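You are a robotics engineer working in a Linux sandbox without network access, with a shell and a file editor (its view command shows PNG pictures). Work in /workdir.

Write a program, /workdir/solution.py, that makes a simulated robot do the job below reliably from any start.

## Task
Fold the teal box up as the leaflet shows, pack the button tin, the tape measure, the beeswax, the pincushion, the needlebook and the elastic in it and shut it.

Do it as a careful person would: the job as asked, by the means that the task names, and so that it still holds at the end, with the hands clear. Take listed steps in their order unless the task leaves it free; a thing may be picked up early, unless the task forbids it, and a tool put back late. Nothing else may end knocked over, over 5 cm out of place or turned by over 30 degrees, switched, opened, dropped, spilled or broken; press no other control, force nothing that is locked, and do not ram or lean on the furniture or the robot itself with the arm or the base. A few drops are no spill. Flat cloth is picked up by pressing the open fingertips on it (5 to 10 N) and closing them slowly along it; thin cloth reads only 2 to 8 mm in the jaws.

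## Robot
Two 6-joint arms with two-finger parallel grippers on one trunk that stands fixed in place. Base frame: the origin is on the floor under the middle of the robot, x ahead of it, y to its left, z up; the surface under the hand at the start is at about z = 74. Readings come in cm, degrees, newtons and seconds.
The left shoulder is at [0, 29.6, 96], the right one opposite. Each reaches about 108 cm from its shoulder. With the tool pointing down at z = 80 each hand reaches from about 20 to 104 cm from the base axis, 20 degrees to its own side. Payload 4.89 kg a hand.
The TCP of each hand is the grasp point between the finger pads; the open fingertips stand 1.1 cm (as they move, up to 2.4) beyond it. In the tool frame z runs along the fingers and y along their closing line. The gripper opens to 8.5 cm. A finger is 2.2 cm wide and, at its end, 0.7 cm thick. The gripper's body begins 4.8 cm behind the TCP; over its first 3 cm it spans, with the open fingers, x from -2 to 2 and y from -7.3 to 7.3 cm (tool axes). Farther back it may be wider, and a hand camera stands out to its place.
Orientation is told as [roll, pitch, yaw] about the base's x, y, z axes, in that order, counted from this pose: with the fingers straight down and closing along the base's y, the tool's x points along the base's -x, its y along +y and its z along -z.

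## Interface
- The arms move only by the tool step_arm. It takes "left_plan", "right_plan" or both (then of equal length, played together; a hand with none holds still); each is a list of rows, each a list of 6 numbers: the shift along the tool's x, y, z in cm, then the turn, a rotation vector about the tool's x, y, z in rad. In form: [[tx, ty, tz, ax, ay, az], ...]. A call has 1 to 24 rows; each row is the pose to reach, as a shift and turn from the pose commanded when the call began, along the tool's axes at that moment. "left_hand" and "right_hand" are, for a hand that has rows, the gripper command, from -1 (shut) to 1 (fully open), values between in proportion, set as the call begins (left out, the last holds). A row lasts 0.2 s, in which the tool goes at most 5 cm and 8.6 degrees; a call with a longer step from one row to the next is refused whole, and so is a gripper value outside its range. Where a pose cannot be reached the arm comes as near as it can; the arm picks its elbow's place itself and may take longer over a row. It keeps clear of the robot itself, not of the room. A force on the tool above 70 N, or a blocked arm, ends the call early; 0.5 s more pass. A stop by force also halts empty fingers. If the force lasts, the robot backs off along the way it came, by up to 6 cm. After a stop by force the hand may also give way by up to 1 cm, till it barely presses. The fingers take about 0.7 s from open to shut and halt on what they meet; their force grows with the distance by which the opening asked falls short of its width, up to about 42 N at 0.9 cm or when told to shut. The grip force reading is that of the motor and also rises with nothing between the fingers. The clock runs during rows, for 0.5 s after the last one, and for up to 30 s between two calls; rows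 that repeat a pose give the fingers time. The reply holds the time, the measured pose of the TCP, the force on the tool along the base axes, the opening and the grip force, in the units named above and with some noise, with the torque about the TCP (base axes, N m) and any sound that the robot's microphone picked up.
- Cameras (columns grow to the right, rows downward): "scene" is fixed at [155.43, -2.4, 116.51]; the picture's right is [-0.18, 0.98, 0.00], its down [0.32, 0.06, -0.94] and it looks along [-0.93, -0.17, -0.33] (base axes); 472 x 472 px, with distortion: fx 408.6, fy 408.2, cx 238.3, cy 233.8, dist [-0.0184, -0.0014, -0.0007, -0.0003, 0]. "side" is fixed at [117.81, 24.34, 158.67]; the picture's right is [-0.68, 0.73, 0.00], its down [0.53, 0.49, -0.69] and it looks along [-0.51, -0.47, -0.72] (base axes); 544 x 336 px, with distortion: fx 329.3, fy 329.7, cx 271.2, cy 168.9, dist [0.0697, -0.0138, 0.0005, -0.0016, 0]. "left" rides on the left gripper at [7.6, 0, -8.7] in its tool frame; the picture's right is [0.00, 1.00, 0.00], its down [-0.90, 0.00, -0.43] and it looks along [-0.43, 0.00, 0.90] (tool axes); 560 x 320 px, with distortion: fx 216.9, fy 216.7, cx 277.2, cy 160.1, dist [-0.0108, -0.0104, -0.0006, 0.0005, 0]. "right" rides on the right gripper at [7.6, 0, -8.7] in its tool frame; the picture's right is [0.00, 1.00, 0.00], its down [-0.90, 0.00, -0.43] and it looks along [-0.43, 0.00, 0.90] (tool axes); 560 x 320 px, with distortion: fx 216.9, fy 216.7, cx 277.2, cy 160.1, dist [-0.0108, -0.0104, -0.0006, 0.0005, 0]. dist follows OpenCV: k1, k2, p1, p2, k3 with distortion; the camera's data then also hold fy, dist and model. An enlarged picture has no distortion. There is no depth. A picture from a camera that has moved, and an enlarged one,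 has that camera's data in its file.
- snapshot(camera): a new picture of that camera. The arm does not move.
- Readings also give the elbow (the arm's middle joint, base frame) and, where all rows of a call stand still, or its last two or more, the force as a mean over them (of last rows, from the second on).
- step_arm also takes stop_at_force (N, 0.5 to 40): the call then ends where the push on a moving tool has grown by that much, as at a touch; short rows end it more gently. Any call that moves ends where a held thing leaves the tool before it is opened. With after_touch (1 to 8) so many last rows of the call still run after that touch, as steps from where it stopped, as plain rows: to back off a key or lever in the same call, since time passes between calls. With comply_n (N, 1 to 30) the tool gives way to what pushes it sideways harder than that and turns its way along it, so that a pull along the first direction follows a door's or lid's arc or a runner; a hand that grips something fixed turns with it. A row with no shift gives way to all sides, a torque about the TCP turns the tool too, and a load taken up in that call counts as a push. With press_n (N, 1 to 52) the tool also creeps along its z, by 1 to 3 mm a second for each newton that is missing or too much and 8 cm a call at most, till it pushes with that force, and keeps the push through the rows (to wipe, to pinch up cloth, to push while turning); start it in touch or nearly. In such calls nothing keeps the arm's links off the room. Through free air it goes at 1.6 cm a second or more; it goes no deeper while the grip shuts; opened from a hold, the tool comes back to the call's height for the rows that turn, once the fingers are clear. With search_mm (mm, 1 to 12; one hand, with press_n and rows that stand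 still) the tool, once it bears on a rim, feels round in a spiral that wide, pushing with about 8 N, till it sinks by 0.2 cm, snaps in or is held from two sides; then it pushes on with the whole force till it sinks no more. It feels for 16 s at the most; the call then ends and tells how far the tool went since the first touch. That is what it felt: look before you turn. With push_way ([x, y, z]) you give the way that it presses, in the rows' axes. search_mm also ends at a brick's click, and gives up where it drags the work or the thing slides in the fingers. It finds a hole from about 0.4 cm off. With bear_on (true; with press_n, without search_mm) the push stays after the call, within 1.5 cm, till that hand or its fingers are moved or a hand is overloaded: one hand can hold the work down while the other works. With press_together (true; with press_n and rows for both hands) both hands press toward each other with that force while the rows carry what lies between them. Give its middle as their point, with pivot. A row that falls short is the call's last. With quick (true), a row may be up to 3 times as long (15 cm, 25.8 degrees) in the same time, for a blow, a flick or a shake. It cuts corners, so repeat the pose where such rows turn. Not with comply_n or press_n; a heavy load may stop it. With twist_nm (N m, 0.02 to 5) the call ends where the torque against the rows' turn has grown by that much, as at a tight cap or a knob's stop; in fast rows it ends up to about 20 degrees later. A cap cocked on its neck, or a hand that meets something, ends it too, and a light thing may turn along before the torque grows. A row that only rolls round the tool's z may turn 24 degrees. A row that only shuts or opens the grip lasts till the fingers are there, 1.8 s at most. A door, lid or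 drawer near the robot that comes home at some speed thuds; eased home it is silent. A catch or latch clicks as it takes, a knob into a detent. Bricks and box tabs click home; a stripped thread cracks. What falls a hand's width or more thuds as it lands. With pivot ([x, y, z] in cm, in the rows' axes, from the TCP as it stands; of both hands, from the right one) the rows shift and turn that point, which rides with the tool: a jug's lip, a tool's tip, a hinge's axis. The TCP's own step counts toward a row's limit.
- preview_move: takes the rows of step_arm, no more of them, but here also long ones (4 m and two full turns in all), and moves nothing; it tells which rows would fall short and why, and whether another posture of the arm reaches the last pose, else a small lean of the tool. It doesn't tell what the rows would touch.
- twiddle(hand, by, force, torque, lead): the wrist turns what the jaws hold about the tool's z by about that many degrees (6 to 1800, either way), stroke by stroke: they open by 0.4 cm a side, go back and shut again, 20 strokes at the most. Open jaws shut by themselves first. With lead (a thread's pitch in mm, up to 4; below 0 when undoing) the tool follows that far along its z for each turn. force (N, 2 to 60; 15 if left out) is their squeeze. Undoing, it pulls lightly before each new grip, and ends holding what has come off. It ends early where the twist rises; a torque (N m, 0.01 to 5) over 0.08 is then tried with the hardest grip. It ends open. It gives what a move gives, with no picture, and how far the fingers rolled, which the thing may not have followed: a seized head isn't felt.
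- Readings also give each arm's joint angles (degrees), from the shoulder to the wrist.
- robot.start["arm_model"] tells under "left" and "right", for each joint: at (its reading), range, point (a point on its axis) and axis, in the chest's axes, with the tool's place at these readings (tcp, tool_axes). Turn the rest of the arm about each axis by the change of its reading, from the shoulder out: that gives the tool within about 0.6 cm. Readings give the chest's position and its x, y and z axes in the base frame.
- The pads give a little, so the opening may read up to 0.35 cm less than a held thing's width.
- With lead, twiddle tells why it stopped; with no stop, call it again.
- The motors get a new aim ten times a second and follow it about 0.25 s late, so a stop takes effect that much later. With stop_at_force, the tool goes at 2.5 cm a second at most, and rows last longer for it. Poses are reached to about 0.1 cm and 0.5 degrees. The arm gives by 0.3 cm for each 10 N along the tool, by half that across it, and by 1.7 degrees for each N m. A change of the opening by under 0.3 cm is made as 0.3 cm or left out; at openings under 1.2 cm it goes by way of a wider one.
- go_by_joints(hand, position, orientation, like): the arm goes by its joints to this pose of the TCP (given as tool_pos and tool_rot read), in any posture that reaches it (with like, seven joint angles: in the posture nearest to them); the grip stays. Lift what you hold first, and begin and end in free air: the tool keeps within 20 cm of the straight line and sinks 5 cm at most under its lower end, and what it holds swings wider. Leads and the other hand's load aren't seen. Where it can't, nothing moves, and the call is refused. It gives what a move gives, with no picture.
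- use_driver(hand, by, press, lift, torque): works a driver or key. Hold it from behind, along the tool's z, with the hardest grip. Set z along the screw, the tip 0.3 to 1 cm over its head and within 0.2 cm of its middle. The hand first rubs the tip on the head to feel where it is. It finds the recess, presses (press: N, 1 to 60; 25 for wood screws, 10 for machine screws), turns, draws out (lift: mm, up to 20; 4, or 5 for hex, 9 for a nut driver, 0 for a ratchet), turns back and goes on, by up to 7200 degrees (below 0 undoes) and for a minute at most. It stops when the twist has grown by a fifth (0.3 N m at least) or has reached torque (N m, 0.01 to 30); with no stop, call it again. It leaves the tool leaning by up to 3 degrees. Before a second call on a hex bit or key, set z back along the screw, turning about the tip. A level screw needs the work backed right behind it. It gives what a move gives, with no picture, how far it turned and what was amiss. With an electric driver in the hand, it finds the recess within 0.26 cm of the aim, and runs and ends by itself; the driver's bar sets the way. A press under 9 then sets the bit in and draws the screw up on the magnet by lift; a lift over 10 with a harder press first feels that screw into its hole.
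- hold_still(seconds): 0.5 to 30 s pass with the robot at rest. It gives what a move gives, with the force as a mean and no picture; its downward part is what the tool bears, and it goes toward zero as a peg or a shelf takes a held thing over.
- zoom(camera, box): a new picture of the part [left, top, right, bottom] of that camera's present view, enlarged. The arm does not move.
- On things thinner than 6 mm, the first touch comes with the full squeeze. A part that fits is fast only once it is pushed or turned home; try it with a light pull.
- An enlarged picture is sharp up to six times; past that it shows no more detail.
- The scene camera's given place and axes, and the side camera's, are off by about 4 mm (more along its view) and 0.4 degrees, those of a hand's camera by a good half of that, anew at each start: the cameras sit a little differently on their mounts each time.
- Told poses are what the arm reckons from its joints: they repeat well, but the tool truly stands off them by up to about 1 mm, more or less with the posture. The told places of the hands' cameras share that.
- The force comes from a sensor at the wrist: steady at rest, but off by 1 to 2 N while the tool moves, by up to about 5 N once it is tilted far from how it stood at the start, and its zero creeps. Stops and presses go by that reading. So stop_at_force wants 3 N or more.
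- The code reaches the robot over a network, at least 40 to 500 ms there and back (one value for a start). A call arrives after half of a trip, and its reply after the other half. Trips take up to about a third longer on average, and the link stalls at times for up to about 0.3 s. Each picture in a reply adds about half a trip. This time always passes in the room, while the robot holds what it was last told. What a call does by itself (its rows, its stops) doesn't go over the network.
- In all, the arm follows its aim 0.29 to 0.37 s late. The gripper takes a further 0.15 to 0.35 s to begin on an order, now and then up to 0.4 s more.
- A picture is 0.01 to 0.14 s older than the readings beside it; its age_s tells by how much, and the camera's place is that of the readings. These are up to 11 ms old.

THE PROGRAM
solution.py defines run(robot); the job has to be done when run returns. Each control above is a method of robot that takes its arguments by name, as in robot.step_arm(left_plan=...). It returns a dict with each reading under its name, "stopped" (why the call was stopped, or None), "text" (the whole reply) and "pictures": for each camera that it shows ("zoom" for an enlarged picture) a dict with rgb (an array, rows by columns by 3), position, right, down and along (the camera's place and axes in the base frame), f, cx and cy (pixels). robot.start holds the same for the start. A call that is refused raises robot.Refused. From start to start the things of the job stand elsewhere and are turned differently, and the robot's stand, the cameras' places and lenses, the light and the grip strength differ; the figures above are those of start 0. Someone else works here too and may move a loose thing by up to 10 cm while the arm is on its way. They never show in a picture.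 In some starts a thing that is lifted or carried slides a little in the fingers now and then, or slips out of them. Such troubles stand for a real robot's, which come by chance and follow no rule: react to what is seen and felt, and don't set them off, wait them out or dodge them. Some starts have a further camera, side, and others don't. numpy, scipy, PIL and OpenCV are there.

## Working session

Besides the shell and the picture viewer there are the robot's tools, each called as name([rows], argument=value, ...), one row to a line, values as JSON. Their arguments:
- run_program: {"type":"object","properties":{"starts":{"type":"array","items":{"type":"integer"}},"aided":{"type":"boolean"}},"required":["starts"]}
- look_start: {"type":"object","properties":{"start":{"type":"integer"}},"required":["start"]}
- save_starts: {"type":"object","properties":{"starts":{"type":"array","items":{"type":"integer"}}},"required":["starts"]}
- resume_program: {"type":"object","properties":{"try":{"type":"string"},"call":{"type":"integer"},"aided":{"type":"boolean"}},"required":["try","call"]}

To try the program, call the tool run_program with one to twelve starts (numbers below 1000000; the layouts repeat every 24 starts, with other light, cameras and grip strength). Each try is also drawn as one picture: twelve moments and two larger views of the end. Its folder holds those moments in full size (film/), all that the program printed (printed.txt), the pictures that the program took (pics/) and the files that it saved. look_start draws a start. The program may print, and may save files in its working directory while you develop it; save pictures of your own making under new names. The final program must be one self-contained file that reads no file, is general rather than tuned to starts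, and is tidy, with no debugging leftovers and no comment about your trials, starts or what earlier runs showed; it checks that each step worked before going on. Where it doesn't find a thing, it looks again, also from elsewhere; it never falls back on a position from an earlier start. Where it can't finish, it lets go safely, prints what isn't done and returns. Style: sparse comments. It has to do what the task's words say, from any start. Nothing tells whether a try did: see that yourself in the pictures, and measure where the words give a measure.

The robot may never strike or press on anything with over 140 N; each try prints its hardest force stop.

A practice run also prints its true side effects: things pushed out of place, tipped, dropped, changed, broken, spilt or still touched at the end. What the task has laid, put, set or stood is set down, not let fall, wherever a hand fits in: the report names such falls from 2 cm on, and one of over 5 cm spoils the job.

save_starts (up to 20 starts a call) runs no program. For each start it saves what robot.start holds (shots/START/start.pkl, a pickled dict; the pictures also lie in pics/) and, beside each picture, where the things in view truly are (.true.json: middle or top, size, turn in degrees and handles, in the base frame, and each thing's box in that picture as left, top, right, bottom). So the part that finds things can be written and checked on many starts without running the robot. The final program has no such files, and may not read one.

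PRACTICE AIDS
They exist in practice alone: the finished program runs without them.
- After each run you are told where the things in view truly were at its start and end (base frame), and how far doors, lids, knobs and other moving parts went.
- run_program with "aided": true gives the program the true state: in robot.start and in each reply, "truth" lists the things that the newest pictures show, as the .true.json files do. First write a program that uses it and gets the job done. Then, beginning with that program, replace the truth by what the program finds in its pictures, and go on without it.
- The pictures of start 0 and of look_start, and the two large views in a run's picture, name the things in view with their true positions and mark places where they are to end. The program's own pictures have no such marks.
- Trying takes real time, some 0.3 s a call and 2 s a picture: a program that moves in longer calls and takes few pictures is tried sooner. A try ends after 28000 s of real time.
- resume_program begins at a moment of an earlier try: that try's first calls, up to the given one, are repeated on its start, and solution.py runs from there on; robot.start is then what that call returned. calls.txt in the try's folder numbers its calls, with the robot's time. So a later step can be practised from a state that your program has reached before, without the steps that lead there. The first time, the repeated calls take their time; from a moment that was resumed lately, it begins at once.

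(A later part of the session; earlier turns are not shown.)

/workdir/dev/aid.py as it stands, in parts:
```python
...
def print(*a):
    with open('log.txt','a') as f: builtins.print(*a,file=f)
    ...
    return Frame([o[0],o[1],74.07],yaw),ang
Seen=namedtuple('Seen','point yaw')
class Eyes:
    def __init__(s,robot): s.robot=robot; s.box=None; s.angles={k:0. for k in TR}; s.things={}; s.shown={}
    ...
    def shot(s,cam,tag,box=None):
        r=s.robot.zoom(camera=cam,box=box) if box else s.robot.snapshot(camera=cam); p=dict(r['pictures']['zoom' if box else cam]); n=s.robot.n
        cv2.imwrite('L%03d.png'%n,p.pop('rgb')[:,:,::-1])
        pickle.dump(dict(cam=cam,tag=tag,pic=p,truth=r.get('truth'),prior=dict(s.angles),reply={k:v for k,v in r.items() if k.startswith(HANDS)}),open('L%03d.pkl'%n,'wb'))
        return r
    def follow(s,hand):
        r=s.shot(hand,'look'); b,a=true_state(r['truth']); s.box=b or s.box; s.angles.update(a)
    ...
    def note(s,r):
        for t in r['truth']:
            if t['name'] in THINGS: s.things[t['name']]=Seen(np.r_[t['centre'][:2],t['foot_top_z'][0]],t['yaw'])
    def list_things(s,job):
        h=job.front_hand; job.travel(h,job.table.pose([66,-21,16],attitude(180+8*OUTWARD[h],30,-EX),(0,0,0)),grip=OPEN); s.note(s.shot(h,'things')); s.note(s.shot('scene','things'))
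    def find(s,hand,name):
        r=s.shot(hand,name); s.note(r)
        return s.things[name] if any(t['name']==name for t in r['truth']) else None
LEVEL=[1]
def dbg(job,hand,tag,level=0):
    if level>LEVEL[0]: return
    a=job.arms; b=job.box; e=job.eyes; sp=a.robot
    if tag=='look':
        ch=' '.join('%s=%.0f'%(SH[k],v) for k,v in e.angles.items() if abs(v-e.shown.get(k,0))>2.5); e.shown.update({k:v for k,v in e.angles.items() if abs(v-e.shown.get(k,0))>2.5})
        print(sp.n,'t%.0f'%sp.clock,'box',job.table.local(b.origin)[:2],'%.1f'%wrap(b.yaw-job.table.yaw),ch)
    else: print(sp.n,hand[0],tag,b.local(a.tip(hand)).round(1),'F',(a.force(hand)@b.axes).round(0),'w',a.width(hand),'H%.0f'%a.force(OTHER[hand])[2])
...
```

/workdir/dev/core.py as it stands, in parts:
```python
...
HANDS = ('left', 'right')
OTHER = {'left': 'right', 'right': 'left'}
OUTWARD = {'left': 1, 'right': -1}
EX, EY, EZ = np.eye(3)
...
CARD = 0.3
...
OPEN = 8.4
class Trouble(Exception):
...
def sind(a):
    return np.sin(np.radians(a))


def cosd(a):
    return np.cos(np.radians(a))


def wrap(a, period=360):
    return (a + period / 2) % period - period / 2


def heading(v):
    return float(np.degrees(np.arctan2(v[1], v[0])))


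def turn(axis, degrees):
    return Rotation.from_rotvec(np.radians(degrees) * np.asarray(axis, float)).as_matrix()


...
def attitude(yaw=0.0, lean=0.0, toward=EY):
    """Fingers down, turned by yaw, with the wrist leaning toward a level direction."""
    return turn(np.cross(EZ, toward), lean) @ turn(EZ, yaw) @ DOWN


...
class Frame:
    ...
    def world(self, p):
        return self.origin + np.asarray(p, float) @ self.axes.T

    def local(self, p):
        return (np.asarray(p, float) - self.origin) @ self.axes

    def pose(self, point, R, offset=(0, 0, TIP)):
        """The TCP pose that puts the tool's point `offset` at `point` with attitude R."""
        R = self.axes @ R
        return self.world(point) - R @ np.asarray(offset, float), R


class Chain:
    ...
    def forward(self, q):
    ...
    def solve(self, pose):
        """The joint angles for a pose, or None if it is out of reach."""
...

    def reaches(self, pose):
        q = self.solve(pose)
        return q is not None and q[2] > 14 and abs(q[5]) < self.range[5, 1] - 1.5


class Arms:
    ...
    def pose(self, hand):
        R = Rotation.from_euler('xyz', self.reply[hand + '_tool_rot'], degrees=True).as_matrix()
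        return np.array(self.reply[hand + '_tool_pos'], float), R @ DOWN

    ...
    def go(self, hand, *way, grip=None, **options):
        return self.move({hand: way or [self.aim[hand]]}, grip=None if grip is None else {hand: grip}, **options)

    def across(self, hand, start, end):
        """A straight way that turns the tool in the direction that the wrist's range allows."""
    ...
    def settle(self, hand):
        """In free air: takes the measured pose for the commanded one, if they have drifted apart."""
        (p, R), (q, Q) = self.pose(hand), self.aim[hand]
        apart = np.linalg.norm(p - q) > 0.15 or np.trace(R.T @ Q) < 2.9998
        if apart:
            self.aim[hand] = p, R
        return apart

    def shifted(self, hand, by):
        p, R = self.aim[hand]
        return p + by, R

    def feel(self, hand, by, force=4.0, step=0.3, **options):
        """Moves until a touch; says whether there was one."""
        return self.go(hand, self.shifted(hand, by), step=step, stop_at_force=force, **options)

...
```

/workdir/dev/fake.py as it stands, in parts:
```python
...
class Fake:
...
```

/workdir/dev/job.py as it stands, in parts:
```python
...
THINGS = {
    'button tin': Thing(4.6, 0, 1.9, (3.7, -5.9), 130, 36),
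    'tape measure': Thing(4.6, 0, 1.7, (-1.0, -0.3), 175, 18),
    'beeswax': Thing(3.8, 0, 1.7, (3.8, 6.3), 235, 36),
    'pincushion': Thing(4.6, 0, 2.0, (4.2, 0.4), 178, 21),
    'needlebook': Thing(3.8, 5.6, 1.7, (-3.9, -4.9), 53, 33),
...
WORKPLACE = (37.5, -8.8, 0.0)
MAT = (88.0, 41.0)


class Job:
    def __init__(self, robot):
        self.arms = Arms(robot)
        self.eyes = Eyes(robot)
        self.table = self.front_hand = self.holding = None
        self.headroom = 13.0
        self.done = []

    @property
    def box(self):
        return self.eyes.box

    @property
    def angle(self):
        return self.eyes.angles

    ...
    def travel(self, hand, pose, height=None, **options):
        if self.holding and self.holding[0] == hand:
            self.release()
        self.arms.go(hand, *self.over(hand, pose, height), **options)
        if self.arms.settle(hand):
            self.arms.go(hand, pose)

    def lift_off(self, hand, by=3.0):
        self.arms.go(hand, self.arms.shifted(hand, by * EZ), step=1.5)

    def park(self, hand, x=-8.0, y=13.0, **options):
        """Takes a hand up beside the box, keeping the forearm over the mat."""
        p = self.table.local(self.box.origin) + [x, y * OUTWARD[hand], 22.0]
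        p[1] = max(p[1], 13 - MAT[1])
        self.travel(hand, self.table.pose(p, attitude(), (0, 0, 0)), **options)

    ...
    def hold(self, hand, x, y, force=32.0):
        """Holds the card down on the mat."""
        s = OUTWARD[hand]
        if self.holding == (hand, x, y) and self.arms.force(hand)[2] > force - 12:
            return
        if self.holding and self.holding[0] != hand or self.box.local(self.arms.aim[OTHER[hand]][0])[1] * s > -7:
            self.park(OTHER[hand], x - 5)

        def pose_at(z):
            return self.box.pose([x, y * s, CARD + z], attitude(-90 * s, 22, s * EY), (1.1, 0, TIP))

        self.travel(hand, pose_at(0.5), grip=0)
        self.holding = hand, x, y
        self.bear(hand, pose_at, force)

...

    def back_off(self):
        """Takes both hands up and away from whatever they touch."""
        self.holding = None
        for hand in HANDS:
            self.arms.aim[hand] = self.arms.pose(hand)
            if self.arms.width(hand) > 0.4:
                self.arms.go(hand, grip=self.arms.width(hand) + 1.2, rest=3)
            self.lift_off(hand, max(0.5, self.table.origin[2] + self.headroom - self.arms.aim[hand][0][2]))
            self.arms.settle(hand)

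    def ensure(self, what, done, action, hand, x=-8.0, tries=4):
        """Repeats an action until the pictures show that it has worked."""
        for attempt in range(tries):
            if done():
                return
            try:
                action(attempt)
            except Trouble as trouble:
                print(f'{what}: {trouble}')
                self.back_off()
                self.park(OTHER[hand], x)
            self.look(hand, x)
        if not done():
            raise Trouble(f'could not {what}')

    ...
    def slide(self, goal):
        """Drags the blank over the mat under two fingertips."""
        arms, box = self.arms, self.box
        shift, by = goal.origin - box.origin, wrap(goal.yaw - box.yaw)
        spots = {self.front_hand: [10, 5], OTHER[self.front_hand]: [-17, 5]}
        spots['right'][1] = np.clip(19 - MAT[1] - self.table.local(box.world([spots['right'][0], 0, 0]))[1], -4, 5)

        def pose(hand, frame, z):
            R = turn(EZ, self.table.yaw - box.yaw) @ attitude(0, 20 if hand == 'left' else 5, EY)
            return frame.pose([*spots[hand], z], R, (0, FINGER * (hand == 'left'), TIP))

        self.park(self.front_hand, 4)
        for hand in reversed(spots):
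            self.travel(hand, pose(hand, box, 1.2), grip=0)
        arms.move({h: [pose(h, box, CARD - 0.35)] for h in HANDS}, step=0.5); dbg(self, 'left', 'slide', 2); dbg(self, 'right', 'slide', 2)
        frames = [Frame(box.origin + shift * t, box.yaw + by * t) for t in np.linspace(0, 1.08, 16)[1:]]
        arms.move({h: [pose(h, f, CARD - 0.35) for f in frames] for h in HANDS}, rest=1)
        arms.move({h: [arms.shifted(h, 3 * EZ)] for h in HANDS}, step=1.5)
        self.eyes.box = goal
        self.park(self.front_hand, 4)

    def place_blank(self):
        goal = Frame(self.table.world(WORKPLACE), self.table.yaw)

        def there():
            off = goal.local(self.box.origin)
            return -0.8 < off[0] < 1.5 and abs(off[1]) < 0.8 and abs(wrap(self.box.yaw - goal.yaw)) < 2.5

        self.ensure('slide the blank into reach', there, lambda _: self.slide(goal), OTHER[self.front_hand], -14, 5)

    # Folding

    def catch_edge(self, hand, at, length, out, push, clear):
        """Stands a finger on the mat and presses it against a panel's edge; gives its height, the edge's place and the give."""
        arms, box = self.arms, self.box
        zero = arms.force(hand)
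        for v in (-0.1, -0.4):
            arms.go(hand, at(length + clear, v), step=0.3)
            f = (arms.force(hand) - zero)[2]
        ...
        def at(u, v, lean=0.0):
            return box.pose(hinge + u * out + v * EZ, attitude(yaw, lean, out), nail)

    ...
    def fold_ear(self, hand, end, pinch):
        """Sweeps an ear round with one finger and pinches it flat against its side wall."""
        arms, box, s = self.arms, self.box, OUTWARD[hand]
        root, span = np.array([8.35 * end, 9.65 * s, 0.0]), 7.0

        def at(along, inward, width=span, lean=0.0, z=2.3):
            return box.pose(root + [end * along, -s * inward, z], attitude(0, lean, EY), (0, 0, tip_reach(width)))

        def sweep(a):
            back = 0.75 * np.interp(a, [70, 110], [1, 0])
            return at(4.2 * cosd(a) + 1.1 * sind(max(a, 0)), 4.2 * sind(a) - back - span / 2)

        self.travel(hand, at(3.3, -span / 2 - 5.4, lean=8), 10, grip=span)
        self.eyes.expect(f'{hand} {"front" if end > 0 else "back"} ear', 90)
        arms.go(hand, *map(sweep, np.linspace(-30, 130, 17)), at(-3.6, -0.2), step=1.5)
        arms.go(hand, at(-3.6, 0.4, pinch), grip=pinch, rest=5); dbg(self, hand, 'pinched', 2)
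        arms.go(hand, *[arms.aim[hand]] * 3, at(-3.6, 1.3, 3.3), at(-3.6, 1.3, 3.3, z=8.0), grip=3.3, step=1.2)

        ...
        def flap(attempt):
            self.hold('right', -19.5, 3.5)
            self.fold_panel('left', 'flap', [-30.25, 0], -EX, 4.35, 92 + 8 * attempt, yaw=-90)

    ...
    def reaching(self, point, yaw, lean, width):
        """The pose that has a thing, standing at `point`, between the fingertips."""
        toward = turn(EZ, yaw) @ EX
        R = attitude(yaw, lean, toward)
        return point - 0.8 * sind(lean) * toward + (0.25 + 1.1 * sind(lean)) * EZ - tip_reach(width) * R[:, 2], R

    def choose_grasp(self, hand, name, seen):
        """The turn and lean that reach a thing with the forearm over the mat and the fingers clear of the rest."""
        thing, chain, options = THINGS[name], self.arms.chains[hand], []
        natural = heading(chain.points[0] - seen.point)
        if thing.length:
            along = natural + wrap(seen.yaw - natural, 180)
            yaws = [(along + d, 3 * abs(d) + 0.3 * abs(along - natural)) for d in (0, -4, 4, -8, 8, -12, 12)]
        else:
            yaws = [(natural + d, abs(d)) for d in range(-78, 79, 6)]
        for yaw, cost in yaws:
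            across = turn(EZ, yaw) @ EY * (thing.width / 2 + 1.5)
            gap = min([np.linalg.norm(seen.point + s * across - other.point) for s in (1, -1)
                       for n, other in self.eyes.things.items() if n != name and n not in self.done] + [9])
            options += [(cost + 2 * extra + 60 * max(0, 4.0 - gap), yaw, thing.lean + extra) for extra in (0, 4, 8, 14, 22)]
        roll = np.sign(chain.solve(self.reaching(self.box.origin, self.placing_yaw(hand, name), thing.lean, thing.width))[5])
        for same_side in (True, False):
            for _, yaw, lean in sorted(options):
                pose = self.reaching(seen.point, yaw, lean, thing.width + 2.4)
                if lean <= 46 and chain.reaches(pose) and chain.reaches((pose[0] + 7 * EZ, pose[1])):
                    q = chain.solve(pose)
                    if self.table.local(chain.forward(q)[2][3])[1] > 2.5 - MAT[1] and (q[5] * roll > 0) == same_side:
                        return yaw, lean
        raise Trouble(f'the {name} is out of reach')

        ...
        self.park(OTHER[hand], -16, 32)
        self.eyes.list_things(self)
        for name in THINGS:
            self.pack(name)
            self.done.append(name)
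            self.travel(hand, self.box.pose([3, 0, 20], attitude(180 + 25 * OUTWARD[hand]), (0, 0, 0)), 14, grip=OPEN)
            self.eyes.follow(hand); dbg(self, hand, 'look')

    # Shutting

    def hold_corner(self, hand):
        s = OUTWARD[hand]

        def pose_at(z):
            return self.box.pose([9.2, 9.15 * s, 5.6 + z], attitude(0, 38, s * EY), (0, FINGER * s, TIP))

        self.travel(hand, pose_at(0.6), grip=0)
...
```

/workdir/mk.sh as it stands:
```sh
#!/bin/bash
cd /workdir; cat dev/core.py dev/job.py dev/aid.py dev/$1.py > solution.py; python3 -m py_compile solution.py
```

View /workdir/dev/a.png

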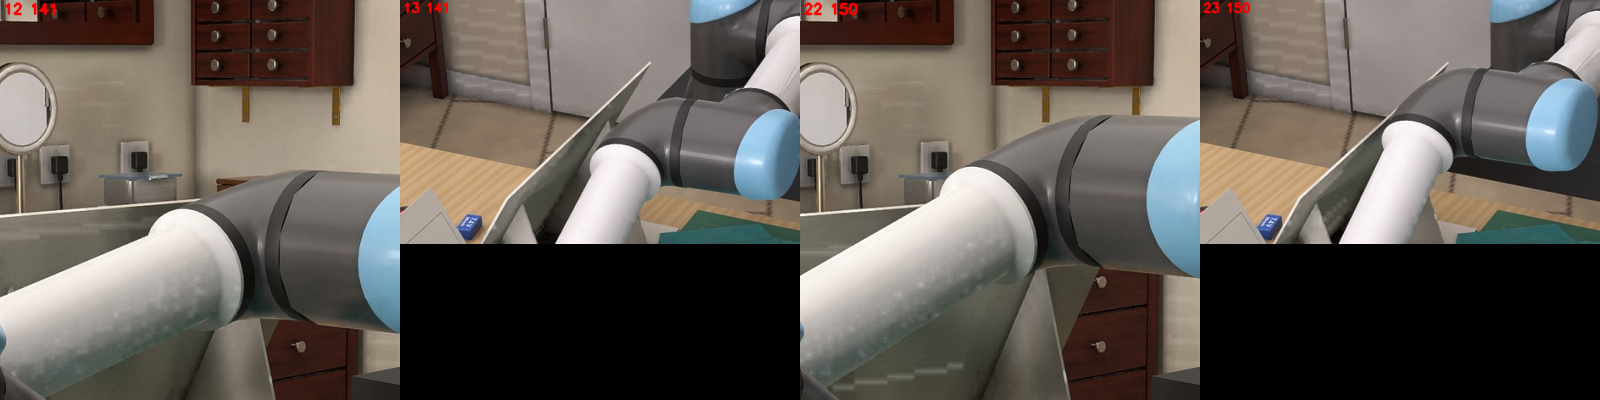

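```bash
cd /workdir && cat runs/043*/log.txt | cut -c1-420
```

```text
[200, 40, 360, 320] (318, 560, 3) {'position': array([ 46.69, -33.83, 118.  ]), 'right': array([-0.,  1., -0.]), 'down': array([0.9 , 0.  , 0.43]), 'along': array([ 0.43,  0.  , -0.9 ]), 'f': 243.6, 'cx': 276.8, 'cy': 135.7, 'age_s': 0.023}
[100, 40, 420, 220] (318, 560, 3) {'position': array([ 46.69, -33.82, 118.  ]), 'right': array([-0.,  1., -0.]), 'down': array([0.9 , 0.  , 0.43]), 'along': array([ 0.43,  0.  , -0.9 ]), 'f': 372.9, 'cx': 311.5, 'cy': 212.0, 'age_s': 0.025}
[250, 100, 350, 200] (318, 560, 3) {'position': array([ 46.69, -33.83, 118.  ]), 'right': array([-0.,  1., -0.]), 'down': array([0.9 , 0.  , 0.43]), 'along': array([ 0.43,  0.  , -0.9 ]), 'f': 688.2, 'cx': 207.4, 'cy': 191.1, 'age_s': 0.017}
9 139 46 [   6.1   91.7    7.7  134.6  121.8 -143.2] [6.2, 92.5, 0.0, 5.1, 134.1, 121.7, -142.7] [ 48.18 -36.79  94.69] [48.1, -36.7, 94.2] [0.32 0.26 1.15]
11 141 44 [   5.5   88.9   12.5  136.   119.1 -144.7] [5.5, 88.0, 0.0, 13.5, 137.7, 118.7, -144.3] [ 48.25 -37.2   96.77] [48.19, -37.2, 97.4] [0.24 0.18 1.19]
15 143 44 [   5.2   87.2   16.3  139.1  117.8 -146.9] [5.3, 86.8, 0.0, 16.1, 139.6, 117.5, -146.1] [ 48.23 -37.41  98.04] [48.18, -37.38, 98.4] [0.24 0.25 1.2 ]
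17 145 44 [   4.9   85.8   19.5  141.8  116.5 -148.9] [4.9, 85.0, 0.0, 20.3, 143.2, 116.1, -148.4] [ 48.19 -37.64  99.06] [48.1, -37.7, 99.7] [0.23 0.21 1.21]
19 147 44 [   4.6   84.7   22.1  144.2  115.1 -151. ] [4.6, 83.9, 0.0, 22.7, 145.1, 114.5, -150.5] [ 48.14 -37.87  99.92] [48.11, -37.89, 100.52] [0.21 0.22 1.19]
21 150 44 [   4.2   83.2   25.5  147.3  113.  -154. ] [4.2, 82.5, 0.0, 26.1, 148.5, 112.7, -153.1] [ 48.06 -38.23 100.99] [48.01, -38.2, 101.61] [0.15 0.16 1.23]
 ! 25 the right forearm leant on something, up to 5 N']
25 150 40 [   3.7   83.4   22.5  140.9  110.9 -153. ] [3.7, 82.6, 0.0, 23.2, 142.0, 110.4, -152.3] [ 48.1  -38.58 100.86] [48.0, -38.6, 101.51] [0.21 0.25 1.17]
```

```bash
cd /workdir
grep -n -B3 -A5 "126" runs/040_start14/log.txt | cut -c1-250; sed -n 119,132p runs/040_start14/calls.txt; grep -n -A4 -B3 "70\b" runs/040_start0/log.txt | head -30 | cut -c1-250; cat runs/040_start14/printed.txt | head; sed -n 36,56p runs/040_start0/calls.txt | tr '\n' ';'
```

```text
1-18 t31 box [38.18 -9.41] -1.2 
2-32 t63 box [38.2  -9.62] -1.2 P=86
3-42 t88 box [38.24 -9.58] -1.4 PF=88 PB=88
4:58 t126 box [38.16 -9.6 ] -1.4 N=88
5-69 t152 box [38.2  -9.64] -1.4 NF=90 NB=89
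6-84 t186 box [38.06 -9.64] -1.6 WT=93
7-92 t202 box [38.06 -9.64] -1.6 FW=26
8- ! 101 stopped in row 3 (right hand): the held thing left the tool']
9- ! 102 stopped in row 2 (right hand): the held thing left the tool']
--
15-113 t244 box [38.32 -9.61] -1.2 P=91 FW=90 WT=82 IW=98
16-115 r seat [8.4 0.  5.6] F [-6. -1. 22.] w 0.0 H42
17-119 t256 box [38.32 -9.61] -1.2 WT=94 IW=86
18: ! 126 stopped in row 3 (right hand): the force on the tool passed its limit at 70 N (the readings are from after the stop); the commanded pose is now the 
19-fold the right wing: stopped in row 3 (right hand): the force on the tool passed its limit at 70 N (the readings are from after the stop); the commanded pose is now the measured one
20-131 t277 box [38.02 -9.38] -0.6 
21-144 t311 box [38.02 -9.37] -1.1 NW=100
22-160 t348 box [37.99 -9.56] -0.8 PW=97
23-169 t370 box [38.23 -9.52] -0.8 FL=48
119 256.5 s snapshot
120 257.8 s step_arm
121 260.7 s step_arm
122 262.0 s step_arm
123 263.3 s step_arm
124 264.2 s step_arm
125 266.4 s step_arm
126 267.8 s step_arm
127 269.9 s step_arm
128 272.2 s step_arm
129 275.5 s step_arm
130 276.7 s step_arm
131 276.8 s snapshot
132 280.8 s step_arm
TROUBLE the needlebook is not between the fingers
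36 75.2 s step_arm;37 80.8 s step_arm;38 84.6 s hold_still;39 88.5 s step_arm;40 90.4 s step_arm;41 90.7 s snapshot;42 93.7 s step_arm;43 98.7 s step_arm;44 100.9 s step_arm;45 104.0 s step_arm;46 106.5 s step_arm;47 111.4 s step_arm;48 113.5 s step_arm;49 116.7 s step_arm;50 119.0 s step_arm;51 119.4 s snapshot;52 122.1 s step_arm;53 127.2 s step_arm;54 129.4 s step_arm;55 132.6 s step_arm;56 134.6 s step_arm;
```

```bash
cd /workdir && python3 - <<'P'
import re
s=open('dev/job.py').read()
def rep(a,b,n=1):
    global s
    assert s.count(a)>=1,a
    s=s.replace(a,b) if n==0 else s.replace(a,b,n)
# ears
rep("""        arms.go(hand, *map(sweep, np.linspace(-30, 130, 17)), at(-3.6, -0.2), step=1.5)
""","""        if arms.go(hand, *map(sweep, np.linspace(-30, 130, 17)), at(-3.6, -0.2), step=1.5, stop_at_force=16):
            raise Trouble('the ear is caught')
""")
# re-slide
rep("""        s = OUTWARD[hand]
        if self.holding == (hand, x, y) and""","""        s = OUTWARD[hand]
        if not self.in_place(2.0):
            self.place_blank()
        if self.holding == (hand, x, y) and""")
rep("""        spots = {self.front_hand: [10, 5], OTHER[self.front_hand]: [-17, 5]}
        spots['right'][1] = np.clip(19 - MAT[1] - self.table.local(box.world([spots['right'][0], 0, 0]))[1], -4, 5)
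""","""        front, back, y = (10, -17, 5) if self.angle['left side'] < 20 else (3, -22, 2)
        spots = {self.front_hand: [front, y], OTHER[self.front_hand]: [back, y]}
        spots['right'][1] = np.clip(19 - MAT[1] - self.table.local(box.world([spots['right'][0], 0, 0]))[1], 1 - y, y)
""")
a=s.index("    def place_blank(self):"); b=s.index("    # Folding")
s=s[:a]+'''    def in_place(self, slack=1.0):
        off = (self.table.local(self.box.origin) - WORKPLACE) / slack
        return -0.9 < off[0] < 1.3 and -0.7 < off[1] < 1.1 and abs(wrap(self.box.yaw - self.table.yaw)) < 2.5 * slack

    def place_blank(self):
        goal = Frame(self.table.world(WORKPLACE), self.table.yaw)
        self.ensure('slide the blank into reach', self.in_place, lambda _: self.slide(goal), OTHER[self.front_hand], -14, 5)

'''+s[b:]
a=s.index("    def choose_grasp(self"); b=s.index("    # Shutting")
s=s[:a]+'''    def elbow_room(self, hand, q):
        """How far the forearm stays from what stands beside the mat."""
        line = np.linspace(*self.table.local(self.arms.chains[hand].forward(q)[2][2:4]), 9)
        return np.hypot(line[:, 1] + MAT[1] + 6, np.maximum(0, line[:, 2] - 26.5)).min()

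    def finger_room(self, name, seen, yaw, span):
        """The gap between the open fingers and the other things."""
        corners = seen.point + [[x, y * (span / 2 + t), 0] for x in (-2, -0.5, 1) for y in (1, -1) for t in (0, 1)] @ turn(EZ, yaw - 180).T
        return min([distance_to(n, other, corners).min() for n, other in self.eyes.things.items() if n != name] + [9])

    def choose_grasp(self, hand, name, seen):
        """The turn, lean and opening that reach a thing with the forearm and the fingers clear of the rest."""
        thing, chain, options = THINGS[name], self.arms.chains[hand], []
        natural = heading(chain.points[0] - seen.point)
        for yaw in natural + np.arange(-90, 91, 3):
            grips = [(thing.width, 0, 0.5)]
            if thing.length:
                grips = [(thing.width, abs(wrap(yaw - seen.yaw, 180)), 0.2), (thing.length, abs(wrap(yaw - seen.yaw + 90, 180)), 1.5)]
            for width, askew, weight in grips:
                for play in (2.2, 1.2):
                    span = width / cosd(askew) + 2.2 * sind(askew) + play
                    if askew < 26 and span <= OPEN:
                        cost = weight * abs(yaw - natural) + 3 * askew - 25 * play + 150 * max(0, 0.5 - self.finger_room(name, seen, yaw, span))
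                        options += [(cost + 1.5 * (lean - thing.lean), Grasp(yaw, lean, span, width)) for lean in range(thing.lean, 47, 4)]
        roll = chain.solve(self.reaching(self.box.origin, self.placing_yaw(hand, name), thing.lean, thing.width))[5]
        best = np.inf, None
        for cost, grasp in sorted(options):
            if cost > best[0]:
                break
            p, R = self.reaching(seen.point, *grasp[:3])
            q = chain.reach((p, R))
            if q is not None and self.elbow_room(hand, q) > 6.9 and chain.reach((p + 7 * EZ, R)) is not None:
                best = min(best, (cost + 40 * max(0, 9 - self.elbow_room(hand, q)) + 60 * (q[5] * roll < 0), grasp))
        if best[1] is None:
            raise Trouble(f'the {name} is out of reach')
        return best[1]

    def placing_yaw(self, hand, name):
        return self.box.yaw - OUTWARD[hand] * THINGS[name].yaw

    def spot(self, name):
        x, y = THINGS[name].spot
        return self.box.world([x, -OUTWARD[self.front_hand] * y, CARD])

    def confirm(self, hand, name, before, slack):
        seen = self.eyes.find(hand, name)
        if seen is None or np.linalg.norm((seen.point - before.point)[:2]) > slack or abs(wrap(seen.yaw - before.yaw, 180)) > 12:
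            raise Trouble('it is not where it was')
        return seen

    def pick(self, hand, name):
        arms, seen = self.arms, self.eyes.things[name]
        grasp = yaw, lean, span, width = self.choose_grasp(hand, name, seen)
        self.travel(hand, self.reaching(seen.point + 7 * EZ, yaw, lean, span), 10, grip=span)
        seen = self.confirm(hand, name, seen, 2.0)
        level = self.reaching(seen.point, yaw, lean, span)
        arms.go(hand, (level[0] + 4.5 * EZ, level[1]), (level[0] + 2.8 * EZ, level[1]), step=1.5)
        if not arms.feel(hand, -4.2 * EZ, step=0.4):
            raise Trouble('nothing under the fingers')
        ground = seen.point + (arms.pose(hand)[0] - level[0] + 0.25)[2] * EZ; dbg(self, hand, 'ground %.2f yaw %.0f lean %.0f span %.1f' % (ground[2], yaw, lean, span), 1)
        self.confirm(hand, name, seen, 0.8)
        if ground[2] > self.table.origin[2] + 1.4:
            raise Trouble('a finger came down on something')
        arms.go(hand, self.reaching(ground, yaw, lean, width))
        arms.go(hand, grip=width - 0.6, rest=4); dbg(self, hand, 'gripped gf %.0f' % arms.reply[hand + '_gripper_force'], 1)
        if not width - 0.52 < arms.width(hand) < width + 0.6:
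            raise Trouble('it is not between the fingers')
        return grasp

    def put(self, hand, name, grasp):
        arms, held = self.arms, self.arms.width(hand)
        up = arms.shifted(hand, 2.6 * EZ)
        above = self.reaching(self.spot(name) + 6.3 * EZ, self.placing_yaw(hand, name), min(grasp.lean, THINGS[name].lean + 10), grasp.width)
        way = [(np.r_[p[:2], np.interp(self.box.local(p)[0], [14, 22], [above[0][2], up[0][2]])], R)
               for p, R in arms.across(hand, up, above)]
        del self.eyes.things[name]
        arms.go(hand, up, step=0.8, carrying=True)
        arms.go(hand, *way, step=4.8, carrying=True); dbg(self, hand, 'above', 1)
        if arms.width(hand) < held - 0.3:
            raise Trouble('it slipped out')
        arms.go(hand, arms.shifted(hand, -3.2 * EZ), step=1.0, carrying=True)
        arms.feel(hand, -3.6 * EZ, 3.5, step=0.4, carrying=True); dbg(self, hand, 'set %.2f' % ((arms.pose(hand)[0] - above[0])[2] + 6.3), 1)
        arms.go(hand, grip=grasp.width + 0.7, rest=3)
        self.lift_off(hand, 7.5)

    def intrusion(self, name):
        """The shift, in the box's axes, that takes a thing out of the way of the lid's wings and flap."""
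        outline = self.box.local(outline_of(name, self.eyes.things[name]))[:, :2]
        return np.maximum(0, [-9, -8.7] - outline.min(0)) - np.maximum(0, outline.max(0) - [7.4, 8.7])

    def nudge(self, hand, name):
        """Drags a thing that lies against a wall clear of it, under one fingertip."""
        arms, shift = self.arms, self.intrusion(name)
        shift = np.r_[shift + 0.7 * np.sign(shift), 0]
        top = self.box.local(self.eyes.things[name].point) + 0.5 * np.sign(shift) + 4.5 * EZ
        self.travel(hand, self.box.pose(top, attitude(-90 * OUTWARD[hand])), grip=0)
        arms.feel(hand, -3.4 * EZ, step=0.4)
        arms.go(hand, arms.shifted(hand, -0.2 * EZ), arms.shifted(hand, self.box.axes @ shift - 0.2 * EZ), step=0.4)
        self.lift_off(hand, 6)

    def overlook(self, x):
        """Looks down on the box, the board beyond it or the mat between them."""
        hand = self.front_hand
        lean = np.interp(x, [45, 66], [0, 30])
        place = [x, np.interp(x, [45, 66], [-10, -20]), np.interp(x, [45, 66], [20, 16])]
        self.travel(hand, self.table.pose(place, attitude(180 + 20 * OUTWARD[hand], lean, -EX), (0, 0, 0)), 14, grip=OPEN)
        self.eyes.list_things(hand)

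    def search(self, name):
        for x in (66, 40, 54, 62, 46):
            if name not in self.eyes.things:
                self.overlook(x)
        if name not in self.eyes.things:
            raise Trouble(f'could not find the {name}')

    def in_box(self, name):
        return name in self.eyes.things and (np.abs(self.box.local(self.eyes.things[name].point)[:2]) < [8.0, 9.2]).all()

    def pack(self, name):
        arms, hand = self.arms, self.front_hand
        for _ in range(8):
            self.search(name)
            if self.in_box(name) and not self.intrusion(name).any():
                return
            try:
                if self.in_box(name):
                    self.nudge(hand, name)
                else:
                    self.put(hand, name, self.pick(hand, name))
                self.overlook(40)
                self.eyes.follow(hand); dbg(self, hand, 'look')
            except Trouble as trouble:
                print(f'pack the {name}: {trouble}')
                self.back_off([hand], 9)
        if not self.in_box(name):
            raise Trouble(f'could not pack the {name}')

    def pack_all(self):
        self.park(OTHER[self.front_hand], -16, 32)
        for name in THINGS:
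            self.pack(name)
        for name in THINGS:
            self.pack(name)

'''+s[b:]
a=s.index("    def back_off(self"); b=s.index("    def ensure(self")
s=s[:a]+'''    def back_off(self, hands=HANDS, height=None):
        """Takes the hands up and away from whatever they touch."""
        self.holding = None
        for hand in hands:
            self.arms.aim[hand] = self.arms.pose(hand)
            if self.arms.width(hand) > 0.4:
                self.arms.go(hand, grip=self.arms.width(hand) + 1.0, rest=3)
            self.lift_off(hand, max(0.5, self.table.origin[2] + (height or self.headroom) - self.arms.aim[hand][0][2]))
            self.arms.settle(hand)

'''+s[b:]
rep("""MAT = (88.0, 41.0)
""",'''MAT = (88.0, 41.0)
Seen = namedtuple('Seen', 'point yaw')
Grasp = namedtuple('Grasp', 'yaw lean span width')


def outline_of(name, seen):
    thing = THINGS[name]
    if thing.length:
        flat = np.array([[1, 1, 0], [-1, 1, 0], [-1, -1, 0], [1, -1, 0]]) * [thing.length / 2, thing.width / 2, 0]
    else:
        flat = np.array([[cosd(a), sind(a), 0] for a in range(0, 360, 15)]) * thing.width / 2
    return Frame(*seen).world(flat)


def distance_to(name, seen, points):
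    outline = np.float32(outline_of(name, seen)[:, :2])
    return np.array([-cv2.pointPolygonTest(outline, (float(x), float(y)), True) for x, y, _ in points])
''')
rep("        self.done = []\n","")
open('dev/job.py','w').write(s)
s=open('dev/core.py').read()
rep('''    def reaches(self, pose):
        q = self.solve(pose)
        return q is not None and q[2] > 14 and abs(q[5]) < self.range[5, 1] - 1.5
''','''    def reach(self, pose):
        """The joint angles for a pose that leaves the joints some play, or None."""
        q = self.solve(pose)
        return q if q is not None and q[2] > 13 and abs(q[5]) < self.range[5, 1] - 1.5 else None
''')
open('dev/core.py','w').write(s)
s=open('dev/aid.py').read()
rep("Seen=namedtuple('Seen','point yaw')\n","")
a=s.index("    def list_things"); b=s.index("    def find")
s=s[:a]+"    def list_things(s,hand): s.note(s.shot(hand,'things'))\n"+s[b:]
rep("Seen(np.r_[t['centre'][:2],t['foot_top_z'][0]],t['yaw'])","Seen(np.r_[t['centre'][:2],74.7],t['yaw'] if THINGS[t['name']].length else 0)")
rep("""        r=s.shot(hand,name); s.note(r)
        return s.things[name] if any(t['name']==name for t in r['truth']) else None""","""        s.things.pop(name,None); s.note(s.shot(hand,name)); return s.things.get(name)""")
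open('dev/aid.py','w').write(s)
P
cat > dev/k7.py <<'P'
import sys,time
src=open('/workdir/dev/fake.py').read().split("Eyes.shot=")[0]; exec(src)
rb=Fake(int(sys.argv[1])); job=Job(rb); T=rb.th; e=job.eyes
yaw=wrap(T['elastic']['yaw']-177); f=Frame(np.r_[T['elastic']['centre'][:2],74.07],yaw); job.table=t=Frame(f.world([20-93,2+13,0]),yaw)
e.box=Frame(t.world(WORKPLACE),yaw); e.note({'truth':rb.truth}); job.front_hand=h='left' if abs(yaw)>20 else 'right'
for n in THINGS:
    t0=time.time(); g=job.choose_grasp(h,n,e.things[n]); q=job.arms.chains[h].solve(job.reaching(e.things[n].point,*g[:3])); print(n,np.round(g,1),q.round(0),'%.1f %.1f'%(job.elbow_room(h,q),job.finger_room(n,e.things[n],g.yaw,g.span)),'%.1fs'%(time.time()-t0)); del e.things[n]
P
for n in 0 1 4 8 17; do python3 dev/k7.py $n; echo; done
```

```text
button tin [-224.5   40.     6.8    4.6] [   6.   77.   36.  141.  120. -137.] 9.0 2.5 0.3s
tape measure [-182.1   18.     6.8    4.6] [   5.   61.   59.  138.   92. -173.] 9.1 2.4 0.1s
beeswax [-163.2   36.     6.     3.8] [  8.  74.  41. 151.  85. 173.] 10.8 2.8 0.0s
pincushion [-241.8   25.     6.8    4.6] [   5.   65.   52.  127.  113. -116.] 9.1 4.5 0.4s
needlebook [-186.3   33.     6.5    3.8] [   6.   72.   44.  149.   96. -170.] 9.1 5.6 0.0s
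elastic [-182.6   18.     5.2    3. ] [  11.   65.   51.  133.   94. -167.] 15.5 9.0 0.0s

button tin [-215.8   44.     6.8    4.6] [   5.   87.   18.  141.  117. -148.] 7.5 2.4 2.1s
tape measure [-182.7   18.     6.8    4.6] [   5.   69.   43.  130.   92. -173.] 9.0 2.3 0.1s
beeswax [-164.    40.     6.     3.8] [  7.  85.  21. 145.  84. 173.] 9.1 2.7 0.0s
pincushion [-236.2   29.     6.8    4.6] [   5.   72.   39.  125.  115. -122.] 9.1 4.7 0.5s
needlebook [-192.8   45.     6.8    3.8] [   7.   83.   28.  154.  104. -166.] 8.9 5.9 0.2s
elastic [-183.5   18.     5.2    3. ] [  11.   74.   32.  123.   94. -166.] 13.3 9.0 0.0s

button tin [-212.4   36.     6.8    4.6] [   0.   72.   46.  149.  109. -152.] 9.0 2.4 0.1s
tape measure [-185.2   18.     6.8    4.6] [   2.   60.   62.  139.   92. -173.] 10.6 2.3 0.1s
beeswax [-166.    36.     6.     3.8] [  5.  72.  46. 154.  85. 173.] 13.4 2.8 0.0s
pincushion [-227.1   25.     6.8    4.6] [   0.   61.   61.  140.  108. -136.] 9.0 5.0 0.2s
needlebook [-186.1   33.     6.4    3.8] [   2.   70.   48.  151.   94. -173.] 10.8 5.6 0.1s
elastic [-182.6   18.     5.2    3. ] [   8.   62.   56.  136.   93. -170.] 17.1 9.0 0.0s

button tin [-215.6   36.     6.8    4.6] [   1.   85.   18.  133.  110. -149.] 9.2 2.4 0.1s
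tape measure [-185.7   18.     6.8    4.6] [   2.   67.   46.  131.   92. -173.] 10.6 2.3 0.1s
beeswax [-166.6   36.     6.     3.8] [  5.  82.  24. 142.  85. 173.] 12.2 2.8 0.0s
pincushion [-227.3   25.     6.8    4.6] [   0.   68.   46.  131.  108. -135.] 9.0 5.0 0.2s
needlebook [-186.5   33.     6.5    3.8] [   2.   81.   26.  139.   95. -173.] 10.4 5.6 0.1s
elastic [-183.4   18.     5.2    3. ] [   7.   71.   39.  127.   93. -170.] 16.3 9.0 0.0s

button tin [-164.3   36.     6.8    4.6] [  -8.   67.   57.  160.   95. -173.] 36.3 2.2 0.1s
tape measure [-161.2   18.     6.8    4.6] [  -9.   53.   76.  147.   93. -171.] 42.3 2.4 0.1s
beeswax [-170.4   36.     6.     3.8] [-21.  54.  87. 176.  83. 171.] 55.5 2.4 0.0s
pincushion [191.6  21.    6.8   4.6] [  -5.   60.   63.  144.   93. -173.] 34.7 4.8 0.0s
needlebook [-130.2   33.     6.     3.8] [  -7.   63.   62.  151.  112. -143.] 37.4 5.4 0.0s
elastic [-138.4   18.     5.2    3. ] [ -13.   47.   87.  150.   99. -152.] 48.3 9.0 0.0s
```

```bash
cd /workdir && ./mk.sh x5
```

```text
(no output)
```

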